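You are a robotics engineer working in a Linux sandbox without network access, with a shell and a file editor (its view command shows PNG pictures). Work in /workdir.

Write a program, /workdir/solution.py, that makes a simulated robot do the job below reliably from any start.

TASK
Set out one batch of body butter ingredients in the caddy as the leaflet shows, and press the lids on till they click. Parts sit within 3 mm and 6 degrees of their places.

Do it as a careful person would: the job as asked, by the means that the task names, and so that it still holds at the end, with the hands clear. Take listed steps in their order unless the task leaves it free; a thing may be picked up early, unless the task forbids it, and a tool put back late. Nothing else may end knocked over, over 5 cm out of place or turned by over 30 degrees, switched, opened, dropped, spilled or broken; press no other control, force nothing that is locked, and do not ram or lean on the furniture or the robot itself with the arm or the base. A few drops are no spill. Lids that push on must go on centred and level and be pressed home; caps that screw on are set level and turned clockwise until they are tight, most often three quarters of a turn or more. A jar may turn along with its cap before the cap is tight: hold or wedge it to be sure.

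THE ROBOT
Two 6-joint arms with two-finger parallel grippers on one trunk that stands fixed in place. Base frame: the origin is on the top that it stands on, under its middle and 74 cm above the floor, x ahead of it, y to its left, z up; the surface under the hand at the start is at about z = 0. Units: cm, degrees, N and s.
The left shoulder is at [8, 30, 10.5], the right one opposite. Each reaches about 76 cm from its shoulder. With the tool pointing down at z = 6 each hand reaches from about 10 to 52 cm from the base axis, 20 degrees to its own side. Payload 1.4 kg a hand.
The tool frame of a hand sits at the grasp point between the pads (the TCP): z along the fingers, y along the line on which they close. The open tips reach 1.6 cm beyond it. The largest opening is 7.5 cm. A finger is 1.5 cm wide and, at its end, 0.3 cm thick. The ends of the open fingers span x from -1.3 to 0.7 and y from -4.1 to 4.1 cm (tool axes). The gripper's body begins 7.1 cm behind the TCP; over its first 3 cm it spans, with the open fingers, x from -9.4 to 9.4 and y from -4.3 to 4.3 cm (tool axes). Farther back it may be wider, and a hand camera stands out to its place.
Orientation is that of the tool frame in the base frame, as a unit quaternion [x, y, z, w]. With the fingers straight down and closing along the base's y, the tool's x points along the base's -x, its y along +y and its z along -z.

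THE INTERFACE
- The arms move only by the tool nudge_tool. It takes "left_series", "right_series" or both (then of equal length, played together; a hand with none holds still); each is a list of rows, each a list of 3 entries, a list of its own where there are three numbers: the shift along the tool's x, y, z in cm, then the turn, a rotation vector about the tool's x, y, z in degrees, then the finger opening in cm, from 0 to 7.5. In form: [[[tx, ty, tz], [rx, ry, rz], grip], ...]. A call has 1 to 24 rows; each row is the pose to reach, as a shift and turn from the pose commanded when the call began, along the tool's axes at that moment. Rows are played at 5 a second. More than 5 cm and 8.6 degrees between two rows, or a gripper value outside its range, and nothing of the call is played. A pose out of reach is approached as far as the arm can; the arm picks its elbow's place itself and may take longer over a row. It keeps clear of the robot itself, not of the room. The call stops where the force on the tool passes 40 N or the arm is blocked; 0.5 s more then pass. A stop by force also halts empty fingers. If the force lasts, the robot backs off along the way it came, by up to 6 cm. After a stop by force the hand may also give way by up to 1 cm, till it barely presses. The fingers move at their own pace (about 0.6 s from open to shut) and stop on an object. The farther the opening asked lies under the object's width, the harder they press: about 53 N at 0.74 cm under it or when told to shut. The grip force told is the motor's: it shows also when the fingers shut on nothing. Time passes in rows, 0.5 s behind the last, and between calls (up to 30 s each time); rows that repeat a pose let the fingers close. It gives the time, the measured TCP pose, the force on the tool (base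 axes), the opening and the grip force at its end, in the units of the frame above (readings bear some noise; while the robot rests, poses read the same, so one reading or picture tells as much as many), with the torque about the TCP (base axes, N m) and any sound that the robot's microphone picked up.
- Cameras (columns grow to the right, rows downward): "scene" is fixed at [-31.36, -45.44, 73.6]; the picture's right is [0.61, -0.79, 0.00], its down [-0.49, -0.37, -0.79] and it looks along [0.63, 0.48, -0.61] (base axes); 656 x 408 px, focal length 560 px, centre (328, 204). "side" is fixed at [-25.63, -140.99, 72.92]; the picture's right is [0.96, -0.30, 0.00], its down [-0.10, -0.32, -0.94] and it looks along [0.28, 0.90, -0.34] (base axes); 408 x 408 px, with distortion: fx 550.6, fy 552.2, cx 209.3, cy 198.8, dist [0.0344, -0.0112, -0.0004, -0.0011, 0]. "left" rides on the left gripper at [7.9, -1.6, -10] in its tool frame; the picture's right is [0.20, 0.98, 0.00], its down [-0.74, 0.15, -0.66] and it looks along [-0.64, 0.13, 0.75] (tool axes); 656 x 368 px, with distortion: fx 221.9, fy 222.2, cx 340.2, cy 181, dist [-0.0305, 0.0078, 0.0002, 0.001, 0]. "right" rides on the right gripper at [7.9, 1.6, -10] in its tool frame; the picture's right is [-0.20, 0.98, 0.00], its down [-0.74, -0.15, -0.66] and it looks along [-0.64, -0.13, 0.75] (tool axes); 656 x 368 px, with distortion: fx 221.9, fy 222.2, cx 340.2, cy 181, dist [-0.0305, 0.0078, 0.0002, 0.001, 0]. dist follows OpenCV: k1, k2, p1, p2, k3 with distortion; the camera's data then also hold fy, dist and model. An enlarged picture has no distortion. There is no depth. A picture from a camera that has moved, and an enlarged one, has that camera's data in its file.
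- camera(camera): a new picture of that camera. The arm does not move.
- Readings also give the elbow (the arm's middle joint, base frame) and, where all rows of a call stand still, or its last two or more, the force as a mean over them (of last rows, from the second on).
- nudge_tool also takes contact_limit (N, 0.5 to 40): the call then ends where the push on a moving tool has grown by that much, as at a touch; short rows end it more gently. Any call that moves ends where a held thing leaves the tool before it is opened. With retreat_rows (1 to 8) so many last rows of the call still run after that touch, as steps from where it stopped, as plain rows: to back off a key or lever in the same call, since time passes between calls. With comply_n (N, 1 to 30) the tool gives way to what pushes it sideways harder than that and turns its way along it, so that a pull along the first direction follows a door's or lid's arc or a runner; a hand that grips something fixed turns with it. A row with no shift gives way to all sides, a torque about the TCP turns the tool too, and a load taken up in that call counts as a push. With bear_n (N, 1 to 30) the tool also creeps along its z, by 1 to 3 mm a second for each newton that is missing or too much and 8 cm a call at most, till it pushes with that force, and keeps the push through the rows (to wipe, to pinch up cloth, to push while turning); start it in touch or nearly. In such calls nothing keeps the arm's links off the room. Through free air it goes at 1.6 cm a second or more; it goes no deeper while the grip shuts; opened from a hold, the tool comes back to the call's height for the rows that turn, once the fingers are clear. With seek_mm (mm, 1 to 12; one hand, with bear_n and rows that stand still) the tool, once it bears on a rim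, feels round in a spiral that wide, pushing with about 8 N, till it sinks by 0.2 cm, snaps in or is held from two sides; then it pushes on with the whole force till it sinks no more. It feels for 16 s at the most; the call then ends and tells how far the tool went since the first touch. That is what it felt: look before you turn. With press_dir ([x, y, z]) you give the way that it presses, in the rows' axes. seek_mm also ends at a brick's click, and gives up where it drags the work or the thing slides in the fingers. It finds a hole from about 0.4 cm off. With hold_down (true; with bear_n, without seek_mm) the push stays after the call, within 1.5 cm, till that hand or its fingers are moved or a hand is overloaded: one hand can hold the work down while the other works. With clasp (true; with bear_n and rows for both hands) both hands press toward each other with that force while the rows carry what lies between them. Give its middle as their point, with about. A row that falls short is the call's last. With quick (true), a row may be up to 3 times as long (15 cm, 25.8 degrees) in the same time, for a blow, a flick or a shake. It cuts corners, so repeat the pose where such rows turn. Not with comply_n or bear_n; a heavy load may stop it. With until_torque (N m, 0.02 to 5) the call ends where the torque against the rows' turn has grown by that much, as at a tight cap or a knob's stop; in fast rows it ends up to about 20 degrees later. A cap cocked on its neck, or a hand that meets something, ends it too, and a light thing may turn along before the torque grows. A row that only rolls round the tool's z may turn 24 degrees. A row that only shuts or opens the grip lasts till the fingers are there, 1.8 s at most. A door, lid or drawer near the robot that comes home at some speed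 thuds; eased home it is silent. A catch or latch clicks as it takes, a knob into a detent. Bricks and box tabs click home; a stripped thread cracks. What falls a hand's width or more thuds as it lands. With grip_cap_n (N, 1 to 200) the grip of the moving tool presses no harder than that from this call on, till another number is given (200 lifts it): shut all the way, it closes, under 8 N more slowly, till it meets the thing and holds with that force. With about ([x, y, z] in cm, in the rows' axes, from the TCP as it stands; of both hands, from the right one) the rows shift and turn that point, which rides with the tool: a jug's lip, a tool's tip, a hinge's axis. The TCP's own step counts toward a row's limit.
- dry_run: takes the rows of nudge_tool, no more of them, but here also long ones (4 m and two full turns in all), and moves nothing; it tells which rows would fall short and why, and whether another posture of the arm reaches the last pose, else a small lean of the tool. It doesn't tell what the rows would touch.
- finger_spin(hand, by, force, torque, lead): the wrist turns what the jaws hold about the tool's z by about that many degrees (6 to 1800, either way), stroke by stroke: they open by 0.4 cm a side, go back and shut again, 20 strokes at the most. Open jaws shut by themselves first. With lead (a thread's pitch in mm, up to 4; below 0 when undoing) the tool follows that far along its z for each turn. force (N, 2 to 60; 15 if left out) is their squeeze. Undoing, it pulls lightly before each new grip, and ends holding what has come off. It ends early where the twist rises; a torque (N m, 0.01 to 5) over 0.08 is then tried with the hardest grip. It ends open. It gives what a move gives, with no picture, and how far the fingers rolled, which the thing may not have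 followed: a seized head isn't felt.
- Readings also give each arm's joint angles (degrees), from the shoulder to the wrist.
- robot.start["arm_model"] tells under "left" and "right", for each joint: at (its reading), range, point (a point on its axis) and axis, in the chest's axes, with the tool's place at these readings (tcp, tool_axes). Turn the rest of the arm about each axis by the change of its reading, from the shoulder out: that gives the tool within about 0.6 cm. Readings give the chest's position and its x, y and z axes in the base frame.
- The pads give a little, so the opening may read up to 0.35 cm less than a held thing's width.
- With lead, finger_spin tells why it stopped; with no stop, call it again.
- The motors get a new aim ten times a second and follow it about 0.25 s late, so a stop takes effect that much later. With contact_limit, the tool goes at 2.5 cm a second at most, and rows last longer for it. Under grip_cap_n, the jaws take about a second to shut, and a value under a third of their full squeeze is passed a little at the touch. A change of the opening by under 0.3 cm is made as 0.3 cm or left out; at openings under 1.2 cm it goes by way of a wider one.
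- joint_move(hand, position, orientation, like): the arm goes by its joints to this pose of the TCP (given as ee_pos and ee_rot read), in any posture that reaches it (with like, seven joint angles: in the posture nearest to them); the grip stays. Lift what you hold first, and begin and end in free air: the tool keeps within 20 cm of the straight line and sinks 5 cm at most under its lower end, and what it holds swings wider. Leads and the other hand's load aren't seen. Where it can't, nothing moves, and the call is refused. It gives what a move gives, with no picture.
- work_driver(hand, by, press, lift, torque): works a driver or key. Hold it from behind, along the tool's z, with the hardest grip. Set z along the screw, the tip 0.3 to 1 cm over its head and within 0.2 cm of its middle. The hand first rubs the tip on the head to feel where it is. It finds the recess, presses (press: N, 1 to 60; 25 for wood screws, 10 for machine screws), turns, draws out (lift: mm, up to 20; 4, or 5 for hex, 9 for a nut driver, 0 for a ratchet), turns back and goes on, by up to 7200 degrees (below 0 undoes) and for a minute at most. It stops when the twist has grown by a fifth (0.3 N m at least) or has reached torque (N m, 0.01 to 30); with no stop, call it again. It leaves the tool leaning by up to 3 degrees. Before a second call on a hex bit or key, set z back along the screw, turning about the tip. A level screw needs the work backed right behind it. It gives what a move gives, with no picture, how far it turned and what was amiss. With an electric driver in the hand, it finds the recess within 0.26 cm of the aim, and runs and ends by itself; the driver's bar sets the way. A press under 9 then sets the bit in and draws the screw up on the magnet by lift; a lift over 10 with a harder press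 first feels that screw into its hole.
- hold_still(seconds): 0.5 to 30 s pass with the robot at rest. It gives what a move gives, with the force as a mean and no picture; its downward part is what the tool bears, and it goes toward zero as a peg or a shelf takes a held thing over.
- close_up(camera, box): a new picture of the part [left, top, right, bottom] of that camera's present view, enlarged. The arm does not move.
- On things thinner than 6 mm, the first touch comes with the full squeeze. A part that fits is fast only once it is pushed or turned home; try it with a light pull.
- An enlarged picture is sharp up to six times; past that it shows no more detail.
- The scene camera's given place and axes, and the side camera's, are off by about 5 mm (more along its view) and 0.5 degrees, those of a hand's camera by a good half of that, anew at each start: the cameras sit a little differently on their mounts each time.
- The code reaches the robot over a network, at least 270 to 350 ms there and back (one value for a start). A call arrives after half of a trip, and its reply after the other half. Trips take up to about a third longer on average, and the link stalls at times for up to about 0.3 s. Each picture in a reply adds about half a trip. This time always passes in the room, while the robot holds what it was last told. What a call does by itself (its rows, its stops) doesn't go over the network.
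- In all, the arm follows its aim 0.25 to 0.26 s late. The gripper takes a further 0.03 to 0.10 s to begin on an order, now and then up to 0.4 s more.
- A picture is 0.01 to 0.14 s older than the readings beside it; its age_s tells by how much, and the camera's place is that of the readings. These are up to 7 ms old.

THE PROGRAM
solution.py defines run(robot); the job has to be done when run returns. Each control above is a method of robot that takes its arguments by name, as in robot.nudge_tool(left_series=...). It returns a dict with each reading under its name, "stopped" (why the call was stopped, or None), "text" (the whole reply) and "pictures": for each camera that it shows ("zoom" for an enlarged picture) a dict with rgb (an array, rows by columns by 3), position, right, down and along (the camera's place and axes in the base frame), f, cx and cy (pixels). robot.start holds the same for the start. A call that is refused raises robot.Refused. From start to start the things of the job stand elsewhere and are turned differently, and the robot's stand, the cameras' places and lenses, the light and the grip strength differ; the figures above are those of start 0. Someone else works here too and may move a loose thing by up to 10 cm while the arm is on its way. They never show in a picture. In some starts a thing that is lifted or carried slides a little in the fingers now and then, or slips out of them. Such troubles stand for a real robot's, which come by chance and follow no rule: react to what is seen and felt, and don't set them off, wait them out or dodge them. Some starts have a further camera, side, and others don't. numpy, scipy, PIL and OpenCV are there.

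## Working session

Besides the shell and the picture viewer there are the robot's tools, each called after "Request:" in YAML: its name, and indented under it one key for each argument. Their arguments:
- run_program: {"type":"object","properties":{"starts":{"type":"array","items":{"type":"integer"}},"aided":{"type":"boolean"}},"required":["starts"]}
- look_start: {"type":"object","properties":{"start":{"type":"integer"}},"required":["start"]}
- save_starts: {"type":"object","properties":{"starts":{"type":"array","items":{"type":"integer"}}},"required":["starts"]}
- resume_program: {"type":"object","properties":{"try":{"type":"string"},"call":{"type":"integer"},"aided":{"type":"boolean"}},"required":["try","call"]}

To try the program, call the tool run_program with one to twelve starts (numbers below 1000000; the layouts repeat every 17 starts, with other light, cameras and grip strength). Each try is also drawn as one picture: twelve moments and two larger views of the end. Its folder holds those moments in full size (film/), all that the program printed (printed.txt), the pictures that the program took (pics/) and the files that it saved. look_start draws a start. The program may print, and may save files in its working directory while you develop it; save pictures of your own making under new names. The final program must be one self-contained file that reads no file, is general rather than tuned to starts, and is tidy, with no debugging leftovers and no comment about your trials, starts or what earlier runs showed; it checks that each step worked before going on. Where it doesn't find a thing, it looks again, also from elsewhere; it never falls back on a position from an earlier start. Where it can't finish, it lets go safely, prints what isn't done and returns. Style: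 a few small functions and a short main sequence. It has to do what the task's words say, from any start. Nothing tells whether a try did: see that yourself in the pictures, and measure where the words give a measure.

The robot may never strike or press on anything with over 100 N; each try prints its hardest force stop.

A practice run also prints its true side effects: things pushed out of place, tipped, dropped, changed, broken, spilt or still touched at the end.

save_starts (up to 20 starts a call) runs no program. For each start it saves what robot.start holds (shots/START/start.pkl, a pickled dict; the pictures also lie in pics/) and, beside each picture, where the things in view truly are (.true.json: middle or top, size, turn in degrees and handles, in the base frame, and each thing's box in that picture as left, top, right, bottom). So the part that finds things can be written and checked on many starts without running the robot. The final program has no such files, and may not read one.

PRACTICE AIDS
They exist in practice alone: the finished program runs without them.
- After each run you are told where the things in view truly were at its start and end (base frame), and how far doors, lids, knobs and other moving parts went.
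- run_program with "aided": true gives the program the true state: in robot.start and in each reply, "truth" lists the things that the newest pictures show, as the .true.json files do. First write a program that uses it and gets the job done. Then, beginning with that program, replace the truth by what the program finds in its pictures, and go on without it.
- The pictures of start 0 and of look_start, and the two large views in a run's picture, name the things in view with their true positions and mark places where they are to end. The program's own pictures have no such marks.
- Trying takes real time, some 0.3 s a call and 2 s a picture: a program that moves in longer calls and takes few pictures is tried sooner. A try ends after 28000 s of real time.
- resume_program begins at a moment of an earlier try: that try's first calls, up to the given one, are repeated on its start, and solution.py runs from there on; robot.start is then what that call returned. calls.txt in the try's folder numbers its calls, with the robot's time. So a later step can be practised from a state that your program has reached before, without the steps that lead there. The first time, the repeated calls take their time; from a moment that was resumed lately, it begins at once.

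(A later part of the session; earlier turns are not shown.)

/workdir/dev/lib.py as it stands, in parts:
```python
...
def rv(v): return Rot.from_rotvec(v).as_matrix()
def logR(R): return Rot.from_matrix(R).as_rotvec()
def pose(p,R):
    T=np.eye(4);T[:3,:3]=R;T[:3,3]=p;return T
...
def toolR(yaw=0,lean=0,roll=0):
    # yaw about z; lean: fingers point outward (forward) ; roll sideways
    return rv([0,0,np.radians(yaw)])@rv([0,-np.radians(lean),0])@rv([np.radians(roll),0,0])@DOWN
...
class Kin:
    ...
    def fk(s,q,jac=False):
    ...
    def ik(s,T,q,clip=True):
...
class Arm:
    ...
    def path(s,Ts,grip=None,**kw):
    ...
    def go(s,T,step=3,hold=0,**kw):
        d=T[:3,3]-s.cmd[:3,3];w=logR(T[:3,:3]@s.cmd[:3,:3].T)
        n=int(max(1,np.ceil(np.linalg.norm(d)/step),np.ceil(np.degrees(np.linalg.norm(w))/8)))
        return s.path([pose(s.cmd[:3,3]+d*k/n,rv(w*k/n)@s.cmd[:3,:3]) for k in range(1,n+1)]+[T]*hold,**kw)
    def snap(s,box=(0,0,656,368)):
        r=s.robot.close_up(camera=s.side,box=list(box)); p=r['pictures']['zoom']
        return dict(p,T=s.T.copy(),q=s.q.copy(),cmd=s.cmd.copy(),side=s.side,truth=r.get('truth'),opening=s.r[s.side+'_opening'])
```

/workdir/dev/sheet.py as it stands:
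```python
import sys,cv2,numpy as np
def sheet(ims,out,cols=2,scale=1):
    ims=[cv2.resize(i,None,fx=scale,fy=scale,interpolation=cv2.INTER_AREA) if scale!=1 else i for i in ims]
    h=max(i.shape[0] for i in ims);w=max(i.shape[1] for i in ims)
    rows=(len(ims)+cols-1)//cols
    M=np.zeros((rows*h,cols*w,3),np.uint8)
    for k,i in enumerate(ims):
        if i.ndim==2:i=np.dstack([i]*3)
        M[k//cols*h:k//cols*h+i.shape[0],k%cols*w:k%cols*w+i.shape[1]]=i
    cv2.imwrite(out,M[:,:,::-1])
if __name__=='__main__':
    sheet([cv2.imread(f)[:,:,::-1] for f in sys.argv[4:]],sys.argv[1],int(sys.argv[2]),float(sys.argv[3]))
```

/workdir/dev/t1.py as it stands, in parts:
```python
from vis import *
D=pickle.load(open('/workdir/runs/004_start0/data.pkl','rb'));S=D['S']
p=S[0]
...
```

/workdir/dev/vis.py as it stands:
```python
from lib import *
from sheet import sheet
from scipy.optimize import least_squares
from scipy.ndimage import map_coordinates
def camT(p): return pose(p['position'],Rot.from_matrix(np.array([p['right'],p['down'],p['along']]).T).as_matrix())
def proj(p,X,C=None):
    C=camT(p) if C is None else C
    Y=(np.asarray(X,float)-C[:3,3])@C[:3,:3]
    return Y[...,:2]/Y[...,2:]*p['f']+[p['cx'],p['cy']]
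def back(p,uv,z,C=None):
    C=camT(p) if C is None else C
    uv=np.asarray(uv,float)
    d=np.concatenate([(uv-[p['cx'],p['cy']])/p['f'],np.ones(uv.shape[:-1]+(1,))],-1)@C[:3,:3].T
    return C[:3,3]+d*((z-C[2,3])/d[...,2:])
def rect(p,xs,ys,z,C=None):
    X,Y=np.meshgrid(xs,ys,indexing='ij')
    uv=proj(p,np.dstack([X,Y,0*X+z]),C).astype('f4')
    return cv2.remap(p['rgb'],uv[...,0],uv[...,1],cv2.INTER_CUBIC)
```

```bash
cd /workdir; cat >> dev/vis.py <<'E'
def edges(img,uv,nrm,reach,sign=1,sigma=.8):
    t=np.arange(-reach,reach+.01,.5)
    P=uv[:,None]+nrm[:,None]*t[None,:,None]
    v=cv2.remap(img,P[...,0].astype('f4'),P[...,1].astype('f4'),cv2.INTER_LINEAR,borderValue=(np.nan,)*3)
    g=np.gradient(v,axis=1)*2
    if g.ndim==3: g=np.linalg.norm(g,axis=2)
    else: g=np.abs(g) if sign==0 else g*sign
    g=np.nan_to_num(g)
    k=np.clip(g.argmax(1),1,len(t)-2);i=np.arange(len(k))
    a,b,c=g[i,k-1],g[i,k],g[i,k+1]
    off=np.clip((a-c)/(2*np.minimum(a-2*b+c,-1e-6)),-1,1)
    return t[k]+.5*off,b
def delta(x): return pose(x[:3],rv(x[3:6]))
def xf(T,X): return np.asarray(X,float)@T[:3,:3].T+T[:3,3]
def rectpts(r,n=(14,5)):
    # r = u0,u1,v0,v1 ; returns points, outward normals
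    u=np.linspace(r[0],r[1],n[0]+2)[1:-1];v=np.linspace(r[2],r[3],n[1]+2)[1:-1]
    P=[(a,r[2]) for a in u]+[(a,r[3]) for a in u]+[(r[0],b) for b in v]+[(r[1],b) for b in v]
    N=[(0,-1)]*len(u)+[(0,1)]*len(u)+[(-1,0)]*len(v)+[(1,0)]*len(v)
    return np.c_[P,np.zeros(len(P))],np.c_[N,np.zeros(len(P))]
def imnorm(p,X,N,C):
    Tn=np.cross(N,[0,0,1.])
    uv=proj(p,X,C);t=proj(p,X+.01*Tn,C)-uv;n=np.c_[t[:,1],-t[:,0]];n/=np.linalg.norm(n,axis=1)[:,None]
    n*=np.sign(((proj(p,X+.01*N,C)-uv)*n).sum(1))[:,None]
    return uv,n
E
cat > dev/t2.py <<'E'
from vis import *
import itertools
LAB=np.array([[-11.6,-4.4,-2.2,-.1],[-3.6,3.6,-2.2,-.1],[4.4,11.6,-2.2,-.1],[-7.6,-1.6,-5.65,-4.15],[1.6,7.6,-5.65,-4.15]])
CAD=pose([35.6,19,3.5],rv([0,0,-np.pi/2]))
def model(L):
    a=[rectpts(r) for r in L];return np.vstack([x[0] for x in a]),np.vstack([x[1] for x in a])
def fit(p,C,LAB):
    g=cv2.GaussianBlur(p['rgb'].min(2).astype('f4'),(0,0),.7)
    X,N=model(LAB);z=p['f']/215
    # coarse: search over rotation of camera
    m=cv2.GaussianBlur((g>140).astype('f4'),(0,0),2*z)
    Xi=X-.3*N;Xo=X+.4*N;best=None
    a=proj(p,Xi,C);b=proj(p,Xo,C)
    for dx in np.arange(-24,25,2)*z:
        for dy in np.arange(-24,25,2)*z:
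            f=lambda u:map_coordinates(m,(u+[dx,dy]).T[::-1],order=1,cval=0)
            s=(f(a)-f(b)).sum()
            if best is None or s>best[0]:best=(s,dx,dy)
    C=C@delta([0,0,0,best[2]/p['f'],-best[1]/p['f'],0])
    for reach in (8,5,3,2,2):
        uv,n=imnorm(p,X,N,C);d,s=edges(g,uv,n,reach*z,-1);ok=s>18
        tg=uv+n*d[:,None]
        if ok.sum()<40:return None
        r=least_squares(lambda x:((proj(p,X[ok],C@delta(x))-tg[ok])*n[ok]).sum(1),np.zeros(6),loss='cauchy',f_scale=reach*z/8)
        C=C@delta(r.x)
    ok[ok]=np.abs(r.fun)<1*z
    return C,ok,tg,n,np.median(np.abs(r.fun))
if __name__=='__main__':
  S=[]
  for d in ('004_start0','004_start17'):
    for s in pickle.load(open(f'/workdir/runs/{d}/data.pkl','rb'))['S']: s['run']=d;S.append(s)
  for it in range(2):
    F=[fit(p,np.linalg.inv(CAD)@camT(p),LAB) for p in S]
    G=[i for i,f in enumerate(F) if f and f[1].sum()>110];print(len(G),len(S),np.median([F[i][4] for i in G]))
    from scipy.sparse import lil_matrix
    def res(x):
        L=x[:20].reshape(5,4);X,N=model(L);o=[]
        for k,i in enumerate(G):
            C,ok,tg,n,_=F[i];o.append(((proj(S[i],X[ok],C@delta(x[20+6*k:26+6*k]))-tg[ok])*n[ok]).sum(1))
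        return np.concatenate(o+[100*np.array([L[0,0]+L[0,1]+16,L[2,0]+L[2,1]-16,L[0,2]+L[0,3]+2.3,L[2,2]+L[2,3]+2.3])])
    x0=np.r_[LAB.ravel(),np.zeros(6*len(G))];m=len(res(x0));Sp=lil_matrix((m,len(x0)));Sp[:,:20]=1;a=0
    for k,i in enumerate(G):b=a+F[i][1].sum();Sp[a:b,20+6*k:26+6*k]=1;a=b
    r=least_squares(res,x0,jac_sparsity=Sp,loss='soft_l1',f_scale=.2,x_scale='jac',max_nfev=40);LAB=r.x[:20].reshape(5,4);print(LAB.round(3),np.median(np.abs(r.fun)))
  xs=np.arange(-9,9,.025);ys=np.arange(-15,15,.025)
  ims=[rect(S[i],ys,xs,0,F[i][0]).transpose(1,0,2)[::-1] for i in G]
  M=np.ma.median(np.ma.masked_equal(np.array(ims[::2]),0),0).filled(0).astype('u1');cv2.imwrite('../v/a.png',M[:,:,::-1]);np.save('cadmed.npy',M)
E
cd dev; time python3 t2.py
```

```text
23 70 0.5120334144889055
[[-11.469  -4.531  -2.245  -0.055]
 [ -3.47    3.465  -2.247  -0.055]
 [  4.519  11.481  -2.244  -0.056]
 [ -7.243  -1.476  -5.545  -4.031]
 [  1.462   7.217  -5.542  -4.034]] 0.0723071734614861
39 70 0.11759213967133784
[[-11.45   -4.55   -2.251  -0.047]
 [ -3.44    3.447  -2.251  -0.048]
 [  4.554  11.446  -2.251  -0.05 ]
 [ -7.143  -1.435  -5.521  -4.016]
 [  1.446   7.142  -5.518  -4.016]] 0.08238103012446536
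real	0m15.284s
user	0m14.667s
sys	0m1.091s
```

View /workdir/v/a.png

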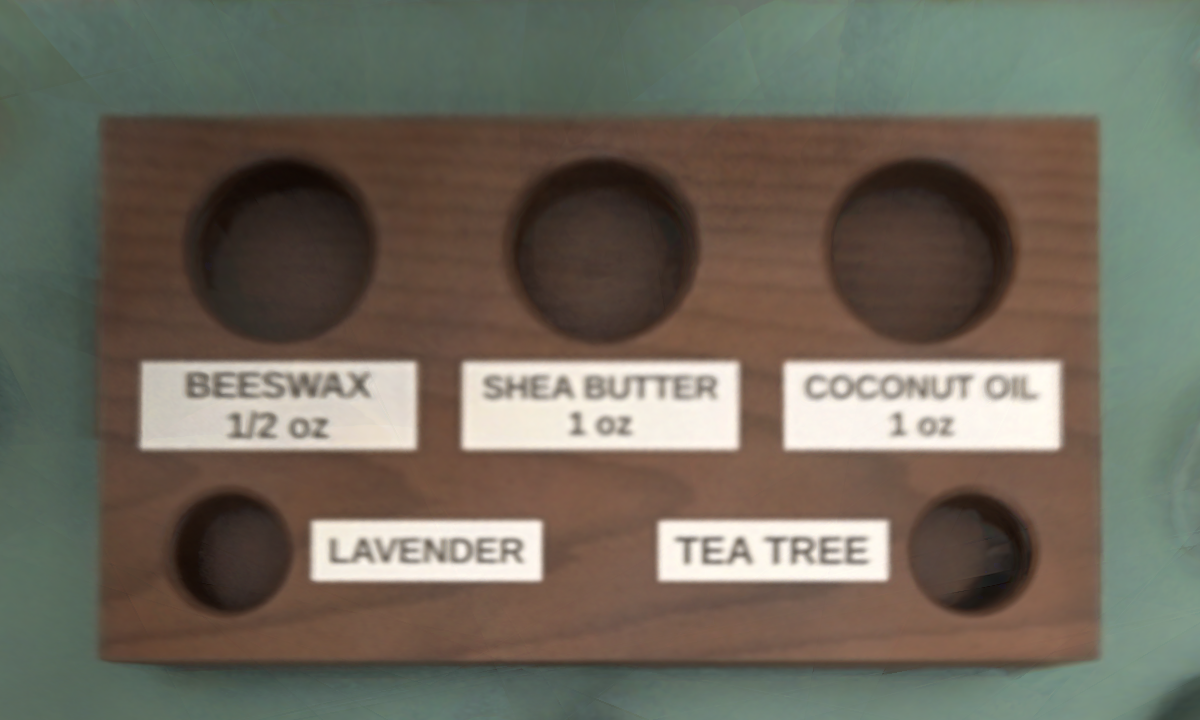

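```bash
cd /workdir; cat > dev/t3.py <<'E'
from t2 import *
LAB=np.array([[-11.73,-4.67,-1.63,.63],[-3.53,3.53,-1.63,.63],[4.67,11.73,-1.63,.63],[-7.32,-1.48,-4.98,-3.42],[1.48,7.32,-4.98,-3.42]])
if __name__=='__main__':
  S=[]
  for d in ('004_start0','004_start17'):
    for s in pickle.load(open(f'/workdir/runs/{d}/data.pkl','rb'))['S']: s['run']=d;S.append(s)
  for it in range(2):
    F=[fit(p,np.linalg.inv(CAD)@camT(p),LAB) for p in S]
    G=[i for i,f in enumerate(F) if f and f[1].sum()>100 and f[4]<.25*S[i]['f']/215];print(len(G),len(S),np.median([F[i][4] for i in G]))
    from scipy.sparse import lil_matrix
    def res(x):
        L=x[:20].reshape(5,4);X,N=model(L);o=[]
        for k,i in enumerate(G):
            C,ok,tg,n,_=F[i];o.append(((proj(S[i],X[ok],C@delta(x[20+6*k:26+6*k]))-tg[ok])*n[ok]).sum(1))
        return np.concatenate(o+[100*np.array([L[0,0]+L[0,1]+16.4,L[2,0]+L[2,1]-16.4,L[0,2]+L[0,3]+1,L[2,2]+L[2,3]+1])])
    x0=np.r_[LAB.ravel(),np.zeros(6*len(G))];m=len(res(x0));Sp=lil_matrix((m,len(x0)));Sp[:,:20]=1;a=0
    for k,i in enumerate(G):b=a+F[i][1].sum();Sp[a:b,20+6*k:26+6*k]=1;a=b
    r=least_squares(res,x0,jac_sparsity=Sp,loss='soft_l1',f_scale=.2,x_scale='jac',max_nfev=100);LAB=r.x[:20].reshape(5,4);print(LAB.round(3),np.median(np.abs(r.fun)))
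  O=[]
  for i in G:
    s=S[i];C=CAD@F[i][0];Cr=camT(s);E=C@np.linalg.inv(Cr);Tt=E@s['T']
    print(s['run'][9:],i%35,np.degrees(s['q']).round(0),'dTCP',(Tt[:3,3]-s['T'][:3,3]).round(2),'rot',np.degrees(logR(E[:3,:3])).round(1),'in tool',np.degrees(logR(s['T'][:3,:3].T@Tt[:3,:3])).round(1))
    O.append(dict(run=s['run'],q=s['q'],T=s['T'],C=C,Cr=Cr,i=i%35,cmd=s['cmd']))
  pickle.dump(O,open('err.pkl','wb'))
  # wells and outline
  for i in G:
    if S[i]['f']<400: continue
    s=S[i];C=F[i][0]
    if i%35 in(1,4) :
      xs=np.arange(-9,9,.02);ys=np.arange(-15,15,.02)
      cv2.imwrite(f'../v/r{i}.png',np.clip(rect(s,ys,xs,0,C).transpose(1,0,2)[::-1,:,::-1]*1.8,0,255))
E
cd dev; time python3 t3.py
```

```text
43 70 0.07713238141981302
[[-11.729  -4.671  -1.626   0.628]
 [ -3.524   3.527  -1.626   0.628]
 [  4.674  11.726  -1.627   0.625]
 [ -7.32   -1.475  -4.973  -3.435]
 [  1.476   7.313  -4.972  -3.436]] 0.08847995367970957
43 70 0.07905675290297316
[[-11.729  -4.671  -1.627   0.628]
 [ -3.525   3.527  -1.626   0.628]
 [  4.673  11.727  -1.627   0.626]
 [ -7.32   -1.475  -4.975  -3.435]
 [  1.475   7.313  -4.974  -3.435]] 0.07989118003458338
0 0 [18. 21. 80. 80. 90. 17.] dTCP [-0.03 -0.39 -0.37] rot [-1.3 -5.3 -0.1] in tool [ 1.3 -5.3  0.1]
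0 1 [18. 21. 80. 80. 90. 17.] dTCP [-0.07 -0.4  -0.36] rot [-1.3 -5.4 -0.1] in tool [ 1.3 -5.4  0.1]
0 3 [18. 21. 80. 80. 90. 17.] dTCP [-0.08 -0.4  -0.35] rot [-1.3 -5.5 -0.1] in tool [ 1.3 -5.5  0.1]
0 8 [ 27.   4. 102.  63.  84. -42.] dTCP [-0.18 -1.12  0.15] rot [-1.9 -5.1 -0.1] in tool [-4.  -3.6  0.8]
0 9 [19. 15. 88. 68. 93. 43.] dTCP [-0.1  -0.5   0.05] rot [-1.5 -4.8 -0.4] in tool [ 3.4 -3.7  0.1]
0 10 [  7.  10.  84.  79.  83. -25.] dTCP [ 0.09 -0.3  -0.03] rot [-0.2 -5.3 -0.2] in tool [-2.6 -4.5  0.8]
0 11 [18. 20. 79. 83. 91. 70.] dTCP [-0.16 -0.22 -0.25] rot [-1.5 -4.9 -0. ] in tool [ 4.8 -1.8 -0.1]
0 12 [  7.  -2.  98.  78.  72. -46.] dTCP [ 0.17 -0.36  0.01] rot [-0.2 -5.1 -0.1] in tool [-3.7 -3.1  1.7]
0 13 [23.  8. 93. 70. 86. 60.] dTCP [-0.13 -0.44  0.04] rot [-1.7 -4.7 -0. ] in tool [ 4.2 -2.7  0.4]
0 14 [28. 21. 82. 77. 94. 31.] dTCP [-0.12 -0.67 -0.34] rot [-2.1 -4.8 -0. ] in tool [ 2.4 -4.6 -0.4]
0 15 [ 12.  -8. 110.  65.  85. -60.] dTCP [ 0.12 -0.56  0.38] rot [-0.8 -5.  -0.1] in tool [-4.4 -2.4  0.6]
0 16 [ 12.   3.  98.  67.  98. -11.] dTCP [ 0.07 -0.41  0.14] rot [-0.9 -5.2 -0.3] in tool [-1.1 -5.2 -0.4]
0 21 [19. 15. 78. 84. 86. 18.] dTCP [-0.04 -0.42 -0.33] rot [-1.2 -5.1 -0.1] in tool [ 1.2 -5.   0.5]
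0 26 [26. 10. 97. 75. 95. 40.] dTCP [-0.03 -0.54 -0.34] rot [-2.  -4.6 -0.1] in tool [ 3.1 -4.  -0.3]
0 27 [ 12.  10.  87.  78.  96. -29.] dTCP [ 0.05 -0.46 -0.12] rot [-0.8 -5.3 -0.2] in tool [-2.8 -4.6 -0.3]
0 28 [11. 16. 86. 73. 92. 80.] dTCP [-0.12  0.05  0.13] rot [-1.  -5.   0.1] in tool [ 5.  -0.9 -0.3]
0 29 [21. 17. 86. 63. 93. 38.] dTCP [-0.07 -0.45  0.3 ] rot [-1.7 -5.   0. ] in tool [ 3.  -4.3 -0.2]
0 30 [ 6. 15. 85. 81. 91.  9.] dTCP [ 0.07 -0.09 -0.4 ] rot [-0.4 -5.3 -0.3] in tool [ 0.6 -5.3  0.2]
0 31 [ 14.  25.  72.  79.  78. -46.] dTCP [ 0.02 -0.46  0.03] rot [-0.5 -5.4  0.1] in tool [-4.3 -3.1  1.1]
0 32 [ 21.  10.  84.  78.  86. -57.] dTCP [-0.14 -0.81  0.23] rot [-1.6 -5.4  0.1] in tool [-4.9 -2.7  0.3]
0 33 [19. 12. 95. 74. 87. 44.] dTCP [-0.08 -0.4  -0.34] rot [-1.4 -4.7 -0.4] in tool [ 3.3 -3.6  0.7]
17 0 [18. 20. 80. 80. 90. 17.] dTCP [-0.23 -0.38  0.39] rot [-1.3 -5.1 -0.4] in tool [ 1.2 -5.1  0.4]
17 1 [18. 20. 80. 80. 90. 17.] dTCP [-0.3  -0.39  0.4 ] rot [-1.2 -5.4 -0.4] in tool [ 1.2 -5.4  0.4]
17 3 [18. 20. 80. 80. 90. 17.] dTCP [-0.31 -0.38  0.41] rot [-1.3 -5.5 -0.4] in tool [ 1.3 -5.5  0.4]
17 6 [ 11.   1. 100.  65. 101.  68.] dTCP [-0.5  -0.43  1.13] rot [-0.9 -5.1 -0.5] in tool [ 4.8 -1.9 -0.4]
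17 8 [ 26.   4. 102.  63.  84. -43.] dTCP [-0.31 -0.8   0.88] rot [-1.9 -5.1 -0.3] in tool [-4.  -3.5  1. ]
17 9 [19. 15. 88. 68. 93. 43.] dTCP [-0.45 -0.54  0.8 ] rot [-1.4 -5.  -0.6] in tool [ 3.4 -3.9  0.4]
17 10 [  7.  10.  84.  80.  83. -26.] dTCP [-0.17 -0.1   0.68] rot [-0.2 -5.4 -0.4] in tool [-2.6 -4.6  1.1]
17 11 [18. 20. 79. 83. 91. 70.] dTCP [-0.35 -0.36  0.57] rot [-1.3 -4.9 -0.3] in tool [ 4.7 -2.   0.1]
17 12 [  6.  -2.  98.  78.  72. -46.] dTCP [0.03 0.01 0.73] rot [-0.1 -5.  -0.3] in tool [-3.6 -3.   1.9]
17 13 [23.  9. 93. 70. 86. 60.] dTCP [-0.45 -0.42  0.81] rot [-1.6 -4.8 -0.3] in tool [ 4.2 -2.8  0.7]
17 14 [28. 21. 81. 77. 94. 31.] dTCP [-0.35 -0.68  0.45] rot [-2.1 -4.7 -0.2] in tool [ 2.4 -4.6 -0.1]
17 15 [ 12.  -8. 110.  65.  85. -60.] dTCP [-0.11 -0.31  1.1 ] rot [-0.9 -4.9 -0.3] in tool [-4.3 -2.4  0.8]
17 16 [ 12.   2.  98.  67.  98. -11.] dTCP [-0.29 -0.37  0.86] rot [-0.8 -5.3 -0.5] in tool [-1.1 -5.2 -0.2]
17 21 [18. 16. 78. 84. 86. 18.] dTCP [-0.25 -0.29  0.45] rot [-1.1 -5.2 -0.3] in tool [ 1.1 -5.1  0.7]
17 26 [26. 10. 97. 75. 94. 40.] dTCP [-0.3  -0.67  0.46] rot [-1.9 -4.6 -0.3] in tool [ 3. -4. -0.]
17 27 [ 12.  10.  87.  78.  96. -28.] dTCP [-0.12 -0.44  0.65] rot [-0.8 -5.  -0.4] in tool [-2.6 -4.3 -0.1]
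17 28 [11. 15. 86. 72. 92. 80.] dTCP [-0.39 -0.18  0.93] rot [-0.8 -5.1 -0.2] in tool [ 5.  -1.1  0.1]
17 29 [21. 17. 86. 63. 93. 38.] dTCP [-0.5  -0.43  1.01] rot [-1.6 -5.1 -0.2] in tool [ 3.  -4.4  0. ]
17 30 [ 6. 14. 85. 81. 90.  9.] dTCP [-0.16 -0.05  0.37] rot [-0.3 -5.3 -0.5] in tool [ 0.6 -5.3  0.4]
17 31 [ 14.  25.  72.  79.  77. -46.] dTCP [-0.1  -0.16  0.76] rot [-0.4 -5.5 -0.1] in tool [-4.4 -3.1  1.4]
17 32 [ 21.  10.  84.  78.  86. -57.] dTCP [-0.23 -0.57  0.96] rot [-1.6 -5.1 -0.1] in tool [-4.6 -2.7  0.5]
17 33 [19. 12. 95. 74. 87. 44.] dTCP [-0.25 -0.42  0.46] rot [-1.4 -4.7 -0.6] in tool [ 3.2 -3.7  0.9][ WARN:0@10.608] global loadsave.cpp:1063 imwrite_ Unsupported depth image for selected encoder is fallbacked to CV_8U.

real	0m11.012s
user	0m10.946s
sys	0m0.243s
```

```bash
cd /workdir; cat > dev/t4.py <<'E'
from vis import *
np.set_printoptions(suppress=True,linewidth=170)
O=pickle.load(open('err.pkl','rb'))
for run in ('004_start0','004_start17'):
    k=Kin(pickle.load(open(f'/workdir/runs/{run}/data.pkl','rb'))['start'],'left')
    o=[x for x in O if x['run']==run and x['i'] not in(1,3)]
    H=np.mean([np.linalg.inv(x['T'])@x['Cr'] for x in o],0);H[:3,:3]=Rot.from_matrix(H[:3,:3]).as_matrix()
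    for x in o:
        x['Tr']=x['Cr']@np.linalg.inv(H); x['qq']=k.ik(x['Tr'],x['q'],False)[0]
    def res(p,pr=True):
        r=[]
        for x in o:
            C=delta([p[12],p[13],0,0,0,p[14]])@k.fk(x['qq']+p[:6])@H@delta(p[6:12])
            Tt=C@np.linalg.inv(H);Tm=x['C']@np.linalg.inv(H)
            r.append(np.r_[Tt[:3,3]-Tm[:3,3],np.degrees(logR(Tt[:3,:3]@Tm[:3,:3].T))*.25])
        r=np.array(r)
        if not pr:return r
        return np.r_[r.ravel()/.04,p[:6]/.1,p[6:9]/.3,p[9:12]/.006,p[12:14]/.03,p[14]/.005]
    r=least_squares(res,np.zeros(15),loss='soft_l1');p=r.x
    print(run,'dq',np.degrees(p[:6]).round(2),'he',p[6:9].round(2),np.degrees(p[9:12]).round(2),p[12:].round(3))
    R=res(p,False);R[:,3:]*=4
    print('rms',R.std(0).round(3))
    for x,e in zip(o,R):
        qc=k.ik(x['cmd'],x['q'],False)[0]
        print(x['i'],e.round(2),np.degrees(x['qq']-qc).round(2))
E
cd dev; time python3 t4.py
```

```text
004_start0 dq [ 4.51 -0.46  0.1  -4.93  0.24  0.29] he [-0.    0.03  0.43] [0.07 0.16 0.13] [-0.009 -0.029  0.071]
rms [0.057 0.079 0.04  0.121 0.156 0.149]
0 [ 0.05 -0.04  0.02  0.11  0.29 -0.03] [-0.07  0.78 -0.52 -0.06 -0.26 -0.32]
8 [-0.01  0.05  0.01 -0.17  0.19  0.06] [ 0.49  0.62 -0.74  0.46 -0.27  0.42]
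9 [ 0.1   0.12  0.05 -0.   -0.09  0.26] [ 0.64 -0.51  0.45 -0.27 -0.06 -0.06]
10 [ 0.06  0.04 -0.05 -0.09  0.02  0.07] [ 0.33  0.76  0.3  -0.21  0.39  0.59]
11 [-0.02 -0.    0.05  0.09  0.02 -0.12] [-0.2  -0.25  0.36 -0.21 -0.06 -0.21]
12 [-0.08  0.03 -0.03 -0.05 -0.2   0.04] [ 0.19  0.57 -0.61 -0.03  0.37  0.15]
13 [-0.06 -0.01  0.05 -0.1  -0.04 -0.08] [-0.31 -0.44  0.47 -0.19 -0.33 -0.45]
14 [-0.01 -0.05  0.07  0.01  0.08 -0.11] [-0.15 -0.55  0.45 -0.22 -0.16  0.43]
15 [-0.1   0.04 -0.06  0.04 -0.33  0.09] [ 0.02  0.61 -0.72 -0.1   0.29  0.03]
16 [0.1  0.13 0.   0.14 0.02 0.23] [ 0.24 -0.12  0.01  0.08 -0.2  -0.3 ]
21 [ 0.01 -0.04  0.04 -0.11  0.09 -0.03] [-0.    0.57  0.3  -0.09  0.28 -0.11]
26 [-0.08 -0.02 -0.02  0.03 -0.09 -0.05] [-0.03  0.61 -0.17 -0.27  0.41  0.06]
27 [ 0.05  0.07 -0.03  0.12  0.01  0.12] [ 0.16  0.48  0.3  -0.12  0.17  0.06]
28 [-0.03 -0.05  0.03  0.14 -0.05 -0.21] [-0.17  1.01 -0.92  0.63  0.16 -0.55]
29 [ 0.04 -0.06  0.02 -0.01  0.15 -0.09] [-0.17 -0.28  0.02  0.51  0.03  0.23]
30 [ 0.06  0.09 -0.02  0.16  0.15  0.17] [ 0.35  0.75  0.52 -0.58  0.15  0.46]
31 [-0.01 -0.21 -0.05 -0.33  0.12 -0.21] [-0.12 -0.63  0.55 -0.06  0.4   0.42]
32 [-0.01 -0.08 -0.05 -0.03  0.22 -0.22] [-0.32  0.35 -0.24 -0.66 -0.48  0.08]
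33 [-0.    0.08 -0.01  0.04 -0.23  0.24] [ 0.31  0.48 -0.37  0.26  0.42 -0.35]
004_start17 dq [ 4.49 -0.39  0.18 -5.02  0.27  0.08] he [ 0.08  0.47 -0.34] [0.01 0.13 0.08] [-0.01  -0.075  0.07 ]
rms [0.055 0.083 0.031 0.131 0.168 0.145]
0 [ 0.04 -0.03  0.03  0.06  0.06 -0.  ] [-0.26  0.7  -0.07 -0.23 -0.14 -0.68]
6 [ 0.06  0.18 -0.03  0.13  0.    0.25] [ 0.2   0.55  0.51 -0.26 -0.27 -0.26]
8 [-0.02  0.04  0.02 -0.19  0.23  0.01] [-0.08  0.3  -0.41  0.59 -0.32  0.13]
9 [0.08 0.11 0.04 0.02 0.03 0.27] [ 0.29 -0.69  0.82 -0.67 -0.27 -0.29]
10 [ 0.1   0.04  0.   -0.08  0.11  0.07] [-0.01  0.12  0.25 -0.04  0.14 -0.16]
11 [-0.01 -0.04  0.02  0.02 -0.   -0.11] [-0.24 -0.45  0.44 -0.41 -0.05 -0.46]
12 [-0.08  0.05 -0.05 -0.11 -0.25 -0.01] [-0.02  0.26 -0.19 -0.35  0.13  0.06]
13 [-0.06 -0.02  0.03 -0.12  0.01 -0.06] [-0.32 -0.38  0.48 -0.48 -0.46 -0.47]
14 [-0.03 -0.08  0.05  0.03 -0.02 -0.11] [-0.27 -0.41  0.29 -0.14 -0.37  0.21]
15 [-0.08  0.02 -0.04  0.07 -0.34  0.03] [ 0.22  0.26 -0.11 -0.39  0.27  0.46]
16 [0.08 0.06 0.01 0.1  0.08 0.22] [ 0.33 -0.37  0.51 -0.22 -0.01 -0.1 ]
21 [ 0.01 -0.09  0.04 -0.13  0.16 -0.1 ] [-0.12  1.02 -0.03 -0.12  0.13 -0.19]
26 [-0.05  0.02 -0.04 -0.01 -0.16 -0.04] [-0.37  0.46 -0.02 -0.15  0.06 -0.08]
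27 [ 0.    0.08 -0.    0.04 -0.24  0.09] [ 0.37  0.53  0.01 -0.02  0.2   0.61]
28 [-0.01 -0.04 -0.01  0.02  0.02 -0.13] [-0.17  0.68 -0.56  0.5   0.3  -0.41]
29 [ 0.04 -0.09  0.01 -0.03  0.19 -0.1 ] [-0.17 -0.54  0.08  0.26  0.03  0.55]
30 [0.09 0.04 0.01 0.15 0.14 0.1 ] [-0.11  0.58  0.44 -0.49 -0.07  0.05]
31 [ 0.03 -0.19 -0.06 -0.45  0.32 -0.22] [-0.32 -0.6   0.75 -0.15  0.02  0.33]
32 [-0.04 -0.08 -0.02  0.05  0.04 -0.21] [-0.37  0.39 -0.21 -0.91 -0.56  0.07]
33 [-0.04  0.06 -0.03  0.02 -0.2   0.24] [ 0.3   0.7  -0.67  0.59  0.42 -0.24]
real	0m2.437s
user	0m2.457s
sys	0m0.114s
```

```bash
cd /workdir; cat > solution.py <<'E'
import sys; sys.path.insert(0,'/workdir/dev')
from vis import *
def run(robot):
    L=Arm(robot,'left'); R=Arm(robot,'right'); S=[];F=[]
    sc=robot.start['pictures']['scene']
    for A in (L,R):
        A.go(pose([34,14 if A is L else -4,14],toolR(0)),hold=1)
        for g in (7.5,5.2,3.6,2,0):
            A.go(A.cmd,grip=g,hold=3); F.append(A.snap((250,110,430,211)))
            if g in(7.5,3.6): F.append(A.snap())
        A.go(pose([36,30 if A is L else -30,14],toolR(0)),grip=7.5)
    R.go(pose([10,-58,14],toolR(-80)))
    P=np.array([28,12,22.])
    v=P-sc['position'];v/=np.linalg.norm(v)
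    z=np.array([0,0,-1.])-v*(-v[2]);z/=np.linalg.norm(z)
    z=-z if z[2]>0 else z
    for name,a in (('x',0),('y',90),('xy',45),('y2',-90)):
        x=rv(z*np.radians(a))@(-v); M=np.array([x,np.cross(z,x),z]).T
        best=None
        T=pose(P,M);q,ok=L.kin.ik(T,L.q);print(name,ok,np.degrees(q).round())
        if not ok:
            T=pose(P,L.kin.fk(q)[:3,:3])
        L.go(T,hold=1)
        for off,w in ((0,110),(-9,300)):
            u=proj(sc,xf(L.T,[0,0,off-2]))
            r=robot.close_up(camera='scene',box=[int(u[0]-w/2),int(u[1]-w*.31),int(u[0]+w/2),int(u[1]+w*.31)])
            S.append(dict(r['pictures']['zoom'],T=L.T.copy(),q=L.q.copy()))
    pickle.dump(dict(S=S,F=F,start=robot.start),open('data.pkl','wb'))
E
```

```text
(no output)
```

Request:
run_program:
  starts: [15]

```text
start 15: the program crashed; ended at 40 s after 32 calls; force stops 0; side effects: none; picture: runs/005_start15/film.png
truly, at the start (base frame, cm): ingredient caddy middle [35.6, 9.0, 2.3], turned -90.0 degrees; small glass pot middle [42.5, -9.4, 2.9], turned 39.0 degrees; small glass pot middle [33.6, -10.5, 2.9], turned -90.0 degrees; small glass pot middle [10.4, -8.1, 1.9], turned -176.0 degrees; beeswax disc middle [29.1, 29.0, 1.8], turned -90.0 degrees; shea butter disc middle [43.9, 27.5, 1.8], turned -102.0 degrees; shea butter disc middle [43.0, 43.0, 1.4], turned -103.0 degrees; coconut oil disc middle [16.0, 30.0, 1.5], turned 89.0 degrees; coconut oil disc middle [29.5, 37.8, 1.8], turned -2.0 degrees; lavender vial middle [20.8, -3.6, 4.5], turned -70.0 degrees; tea tree vial middle [21.6, 7.4, 4.5], turned -22.0 degrees; pot lid middle [48.4, -23.8, 1.3], turned -5.0 degrees; pot lid middle [40.5, -18.3, 1.7], turned -108.0 degrees; pot lid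 middle [28.5, -21.4, 1.7], turned 105.0 degrees; cocoa butter disc middle [36.6, 29.0, 1.8], turned -90.0 degrees; cocoa butter disc middle [44.1, 36.5, 1.8], turned -90.0 degrees
truly, at the end (base frame, cm): ingredient caddy middle [35.6, 9.0, 2.3], turned -90.0 degrees; small glass pot middle [42.5, -9.4, 2.9], turned 39.0 degrees; small glass pot middle [33.6, -10.5, 2.9], turned -90.0 degrees; small glass pot middle [10.4, -8.1, 1.9], turned -176.0 degrees; beeswax disc middle [29.1, 29.0, 1.8], turned -90.0 degrees; shea butter disc middle [43.9, 27.5, 1.8], turned -102.0 degrees; shea butter disc middle [43.0, 43.0, 1.4], turned -103.0 degrees; coconut oil disc middle [16.0, 30.0, 1.5], turned 89.0 degrees; coconut oil disc middle [29.5, 37.8, 1.8], turned -2.0 degrees; lavender vial middle [20.8, -3.6, 4.5], turned -70.0 degrees; tea tree vial middle [21.6, 7.4, 4.5], turned -22.0 degrees; pot lid middle [48.4, -23.8, 1.3], turned -5.0 degrees; pot lid middle [40.5, -18.3, 1.7], turned -108.0 degrees; pot lid middle [28.5, -21.4, 1.7], turned 105.0 degrees; cocoa butter disc middle [36.6, 29.0, 1.8], turned -90.0 degrees; clove vial middle [21.6, 17.5, 4.5], turned -90.0 degrees
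x False [14. 19. 74. 88. 56. 54.]
Traceback (most recent call last):
  File "solution.py", line 26, in run
    r=robot.close_up(camera='scene',box=[int(u[0]-w/2),int(u[1]-w*.31),int(u[0]+w/2),int(u[1]+w*.31)])
Refused: -23 is not a number from 0 to 408
```

```bash
cd /workdir/dev; python3 - <<'E'
from vis import *
D=pickle.load(open('/workdir/runs/005_start15/data.pkl','rb'))
g=lambda im:(255*(im/255.)**.6).astype('u1')
sheet([g(s['rgb']) for s in D['S']],'../v/a.png',2)
sheet([g(s['rgb']) for s in D['F'][:8]],'../v/b.png',2)
E
```

```text
Traceback (most recent call last):
  File "<stdin>", line 2, in <module>
FileNotFoundError: [Errno 2] No such file or directory: '/workdir/runs/005_start15/data.pkl'
```

View /workdir/v/a.png

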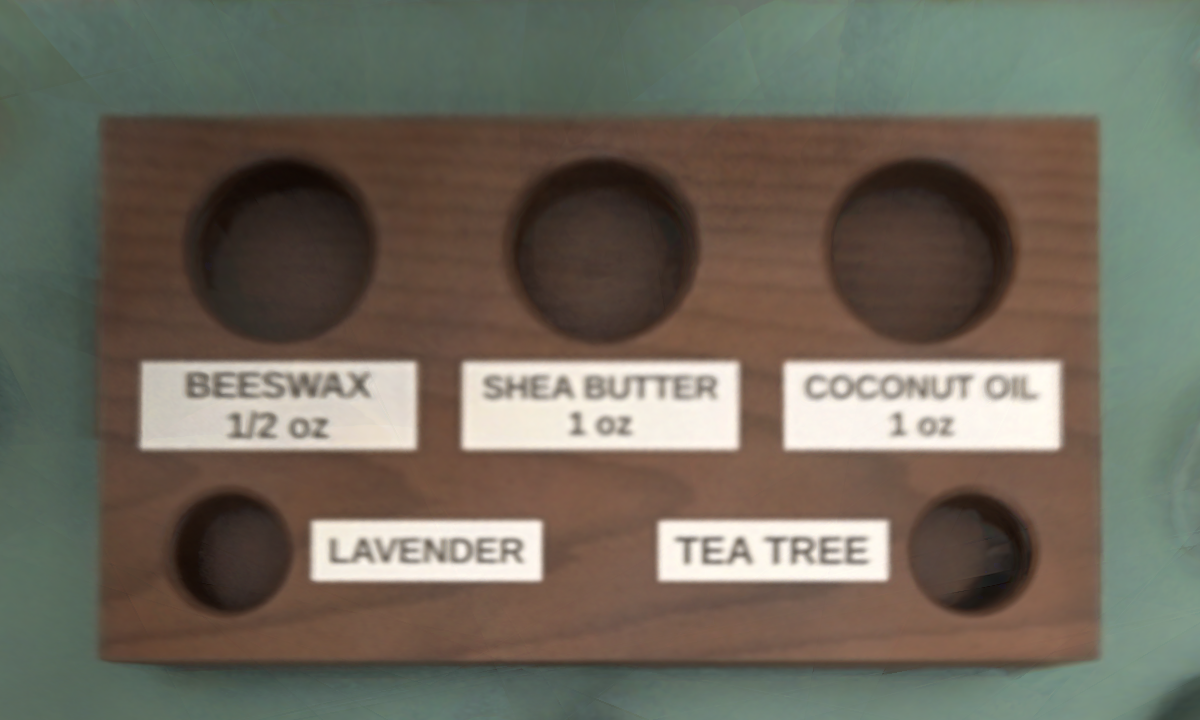

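View /workdir/v/b.png

```text
The path /workdir/v/b.png does not exist. Please provide a valid path.
```

```bash
cd /workdir; cat > solution.py <<'E'
import sys; sys.path.insert(0,'/workdir/dev')
from vis import *
def run(robot):
    L=Arm(robot,'left'); R=Arm(robot,'right'); S=[];F=[]
    sc=robot.start['pictures']['side']
    for A in (L,R):
        A.go(pose([34,14 if A is L else -4,14],toolR(0)),hold=1)
        for g in (7.5,5.2,3.6,2,0):
            A.go(A.cmd,grip=g,hold=3); F.append(A.snap((250,110,430,211)))
            if g in(7.5,3.6): F.append(A.snap())
        A.go(pose([36,30 if A is L else -30,14],toolR(0)),grip=7.5)
    P=np.array([36,-36,14.])
    v=P-sc['position'];v/=np.linalg.norm(v)
    z=np.array([0,0,-1.])-v*(-v[2]);z/=np.linalg.norm(z)
    for name,a in (('x',0),('y',90),('y2',-90),('x2',180)):
        x=rv(z*np.radians(a))@(-v); M=np.array([x,np.cross(z,x),z]).T
        T=pose(P,M);q,ok=R.kin.ik(T,R.q);print(name,ok,np.degrees(q).round())
        if not ok: continue
        R.go(pose(P,toolR(0,10)));R.go(T,hold=1)
        for off,w in ((-1,70),(-12,170)):
            u=proj(sc,xf(R.T,[0,0,off-2]))
            r=robot.close_up(camera='side',box=[int(np.clip(a,0,408)) for a in (u[0]-w/2,u[1]-w*.5,u[0]+w/2,u[1]+w*.5)])
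            S.append(dict(r['pictures']['zoom'],T=R.T.copy(),q=R.q.copy()))
    pickle.dump(dict(S=S,F=F,start=robot.start),open('data.pkl','wb'))
E
python3 - <<'E'
import pickle
for s in range(17):
    p=pickle.load(open(f'/workdir/shots/{s}/start.pkl','rb'))['pictures']['side'];print(s,p['position'],p['along'],p['f'],p['rgb'].shape)
E
```

```text
0 [ -25.63 -140.99   72.92] [ 0.2787  0.8996 -0.3363] 550.6 (408, 408, 3)
1 [-37.34 -66.02  47.49] [ 0.7119  0.6114 -0.3456] 464.4 (408, 408, 3)
2 [ -62.2  -149.16   53.57] [ 0.5231  0.8204 -0.2307] 550.6 (408, 408, 3)
3 [ -96.38 -109.72   45.77] [ 0.7332  0.6576 -0.1729] 550.6 (408, 408, 3)
4 [-47.62 -86.7   68.58] [ 0.5698  0.7338 -0.37  ] 534.2 (408, 408, 3)
5 [ -62.81 -149.33   45.09] [ 0.5182  0.8362 -0.1793] 550.6 (408, 408, 3)
6 [-106.25 -163.56   94.95] [ 0.6009  0.713  -0.3613] 550.6 (408, 408, 3)
7 [  22.3  -114.47   53.66] [-0.0142  0.9462 -0.3232] 516.6 (408, 408, 3)
8 [-31.73 -78.14  34.48] [ 0.5987  0.7725 -0.2117] 395.8 (408, 408, 3)
9 [ -24.92 -159.01   48.89] [ 0.3228  0.9202 -0.2213] 550.6 (408, 408, 3)
10 [  3.47 -84.33  45.94] [ 0.1553  0.9096 -0.3855] 364.9 (408, 408, 3)
11 [-60.07 -98.59  51.67] [ 0.6566  0.7025 -0.2745] 550.3 (408, 408, 3)
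12 [-58.3  -96.29  59.45] [ 0.6214  0.7167 -0.3165] 550.6 (408, 408, 3)
13 [ -84.54 -123.59   53.47] [ 0.6563  0.7199 -0.226 ] 550.6 (408, 408, 3)
14 [  7.71 -81.94  32.85] [ 0.1721  0.9558 -0.2383] 342.8 (408, 408, 3)
15 [-52.51 -93.94  59.03] [ 0.611   0.7224 -0.3238] 550.6 (408, 408, 3)
16 [ -78.24 -170.33   78.89] [ 0.4813  0.8313 -0.278 ] 550.6 (408, 408, 3)
```

Request:
run_program:
  starts: [0]

```text
start 0: the program ran to its end; ended at 34 s after 28 calls; force stops 0; side effects: none; picture: runs/006_start0/film.png
truly, at the start (base frame, cm): ingredient caddy middle [35.6, 19.0, 2.3], turned -90.0 degrees; small glass pot middle [45.2, -1.4, 2.9], turned -88.0 degrees; small glass pot middle [33.6, -0.5, 2.9], turned -90.0 degrees; small glass pot middle [9.7, -8.3, 1.9], turned -28.0 degrees; beeswax disc middle [38.1, 45.8, 1.8], turned 1.0 degrees; shea butter disc middle [44.1, 39.0, 1.8], turned -90.0 degrees; shea butter disc middle [28.9, 51.3, 1.8], turned -21.0 degrees; coconut oil disc middle [16.8, 41.8, 1.8], turned 47.0 degrees; coconut oil disc middle [31.9, 44.5, 1.8], turned -113.0 degrees; lavender vial middle [18.4, 5.9, 4.5], turned -25.0 degrees; tea tree vial middle [24.7, 19.4, 4.5], turned -176.0 degrees; pot lid middle [43.6, -13.9, 1.7], turned -103.0 degrees; pot lid middle [33.6, -9.3, 1.7], turned -90.0 degrees; pot lid middle [25.5, -0.5, 1.7], turned -29.0 degrees; cocoa butter disc middle [36.6, 39.0, 1.8], turned -90.0 degrees; guest towel middle [29.6, -30.3, 1.9], its own corners [[24.0, -19.4, 0.3], [22.4, -33.2, 1.9], [18.6, -41.2, 0.7], [31.4, -20.6, 5.0]], 33% lying open
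truly, at the end (base frame, cm): ingredient caddy middle [35.6, 19.0, 2.3], turned -90.0 degrees; small glass pot middle [45.2, -1.4, 2.9], turned -88.0 degrees; small glass pot middle [33.6, -0.5, 2.9], turned -90.0 degrees; small glass pot middle [9.7, -8.3, 1.9], turned -28.0 degrees; beeswax disc middle [38.1, 45.8, 1.8], turned 1.0 degrees; shea butter disc middle [44.1, 39.0, 1.8], turned -90.0 degrees; shea butter disc middle [28.9, 51.3, 1.8], turned -21.0 degrees; coconut oil disc middle [16.8, 41.8, 1.8], turned 47.0 degrees; coconut oil disc middle [31.9, 44.5, 1.8], turned -113.0 degrees; lavender vial middle [18.4, 5.9, 4.5], turned -25.0 degrees; tea tree vial middle [24.7, 19.4, 4.5], turned -176.0 degrees; pot lid middle [43.6, -13.9, 1.7], turned -103.0 degrees; pot lid middle [33.6, -9.3, 1.7], turned -90.0 degrees; pot lid middle [25.5, -0.5, 1.7], turned -29.0 degrees; guest towel middle [29.6, -30.3, 1.9], its own corners [[24.0, -19.4, 0.3], [22.4, -33.2, 1.9], [18.6, -41.2, 0.7], [31.4, -20.6, 5.0]], 33% lying open; cocoa butter disc middle [36.6, 39.0, 1.8], turned -90.0 degrees
x False [  6.  24.  81.  88. 111. -51.]
y False [ -3.  27.  71.  88. 113.  30.]
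y2 False [   5.   10.   95.   88.  110. -118.]
x2 False [ -6.  13.  86.  88. 113. 117.]
```

```bash
cd /workdir/dev; python3 - <<'E'
from vis import *
D=pickle.load(open('/workdir/runs/006_start0/data.pkl','rb'))
g=lambda im:(255*(im/255.)**.6).astype('u1')
sheet([g(s['rgb']) for s in D['S']],'../v/a.png',2,1.3)
sheet([g(s['rgb']) for s in D['F'][:8]],'../v/b.png',2)
E
```

```text
Traceback (most recent call last):
  File "<stdin>", line 4, in <module>
  File "/workdir/dev/sheet.py", line 4, in sheet
    h=max(i.shape[0] for i in ims);w=max(i.shape[1] for i in ims)
ValueError: max() iterable argument is empty
```

```bash
cd /workdir; cat > solution.py <<'E'
import sys; sys.path.insert(0,'/workdir/dev')
from vis import *
def run(robot):
    R=Arm(robot,'right'); S=[]
    sc=robot.start['pictures']['side']
    P=np.array([42,-40,16.])
    v=P-sc['position'];v/=np.linalg.norm(v)
    z=np.array([0.5,0,-1.]);z-=v*(v@z);z/=np.linalg.norm(z)
    for name,a in (('x',0),('y',90),('y2',-90),('x2',180)):
        x=rv(z*np.radians(a))@(-v); M=np.array([x,np.cross(z,x),z]).T
        T=pose(P,M);q,ok=R.kin.ik(T,R.q);print(name,ok,np.degrees(q).round())
        if not ok: continue
        R.go(pose(P,toolR(0,20)));R.go(T,hold=1)
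        for off,w in ((-1,70),(-12,170)):
            u=proj(sc,xf(R.T,[0,0,off-2]))
            r=robot.close_up(camera='side',box=[int(np.clip(a,0,408)) for a in (u[0]-w/2,u[1]-w*.5,u[0]+w/2,u[1]+w*.5)])
            S.append(dict(r['pictures']['zoom'],T=R.T.copy(),q=R.q.copy()))
    pickle.dump(dict(S=S,start=robot.start),open('data.pkl','wb'))
E
cd dev; python3 - <<'E'
from vis import *
D=pickle.load(open('/workdir/runs/006_start0/data.pkl','rb'))
g=lambda im:(255*(im/255.)**.6).astype('u1')
sheet([g(s['rgb']) for s in [D['F'][i] for i in (0,1,3,4,6,7)]],'../v/b.png',2)
E
```

```text
(no output)
```

Request:
run_program:
  starts: [0]

```text
start 0: the program ran to its end; ended at 19 s after 12 calls; force stops 0; side effects: none; picture: runs/007_start0/film.png
truly, at the start (base frame, cm): ingredient caddy middle [35.6, 19.0, 2.3], turned -90.0 degrees; small glass pot middle [45.2, -1.4, 2.9], turned -88.0 degrees; small glass pot middle [33.6, -0.5, 2.9], turned -90.0 degrees; small glass pot middle [9.7, -8.3, 1.9], turned -28.0 degrees; beeswax disc middle [38.1, 45.8, 1.8], turned 1.0 degrees; shea butter disc middle [44.1, 39.0, 1.8], turned -90.0 degrees; shea butter disc middle [28.9, 51.3, 1.8], turned -21.0 degrees; coconut oil disc middle [16.8, 41.8, 1.8], turned 47.0 degrees; coconut oil disc middle [31.9, 44.5, 1.8], turned -113.0 degrees; lavender vial middle [18.4, 5.9, 4.5], turned -25.0 degrees; tea tree vial middle [24.7, 19.4, 4.5], turned -176.0 degrees; pot lid middle [43.6, -13.9, 1.7], turned -103.0 degrees; pot lid middle [33.6, -9.3, 1.7], turned -90.0 degrees; pot lid middle [25.5, -0.5, 1.7], turned -29.0 degrees; cocoa butter disc middle [36.6, 39.0, 1.8], turned -90.0 degrees; guest towel middle [29.6, -30.3, 1.9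], its own corners [[24.0, -19.4, 0.3], [22.4, -33.2, 1.9], [18.6, -41.2, 0.7], [31.4, -20.6, 5.0]], 33% lying open
truly, at the end (base frame, cm): ingredient caddy middle [35.6, 19.0, 2.3], turned -90.0 degrees; small glass pot middle [45.2, -1.4, 2.9], turned -88.0 degrees; small glass pot middle [33.6, -0.5, 2.9], turned -90.0 degrees; small glass pot middle [9.7, -8.3, 1.9], turned -28.0 degrees; beeswax disc middle [38.1, 45.8, 1.8], turned 1.0 degrees; shea butter disc middle [44.1, 39.0, 1.8], turned -90.0 degrees; shea butter disc middle [28.9, 51.3, 1.8], turned -21.0 degrees; coconut oil disc middle [16.8, 41.8, 1.8], turned 47.0 degrees; coconut oil disc middle [31.9, 44.5, 1.8], turned -113.0 degrees; lavender vial middle [18.4, 5.9, 4.5], turned -25.0 degrees; tea tree vial middle [24.7, 19.4, 4.5], turned -176.0 degrees; pot lid middle [43.6, -13.9, 1.7], turned -103.0 degrees; pot lid middle [33.6, -9.3, 1.7], turned -90.0 degrees; pot lid middle [25.5, -0.5, 1.7], turned -29.0 degrees; cocoa butter disc middle [36.6, 39.0, 1.8], turned -90.0 degrees; green prep board middle [32.6, 19.0, 0.5], turned -90.0 degrees
x True [  5.  15.  91.  64. 126. -61.]
y True [ -3.  17.  81.  68. 124.  20.]
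y2 False [   3.    1.  109.   60.  125. -118.]
x2 True [ -7.   4.  97.  62. 123. 105.]
```

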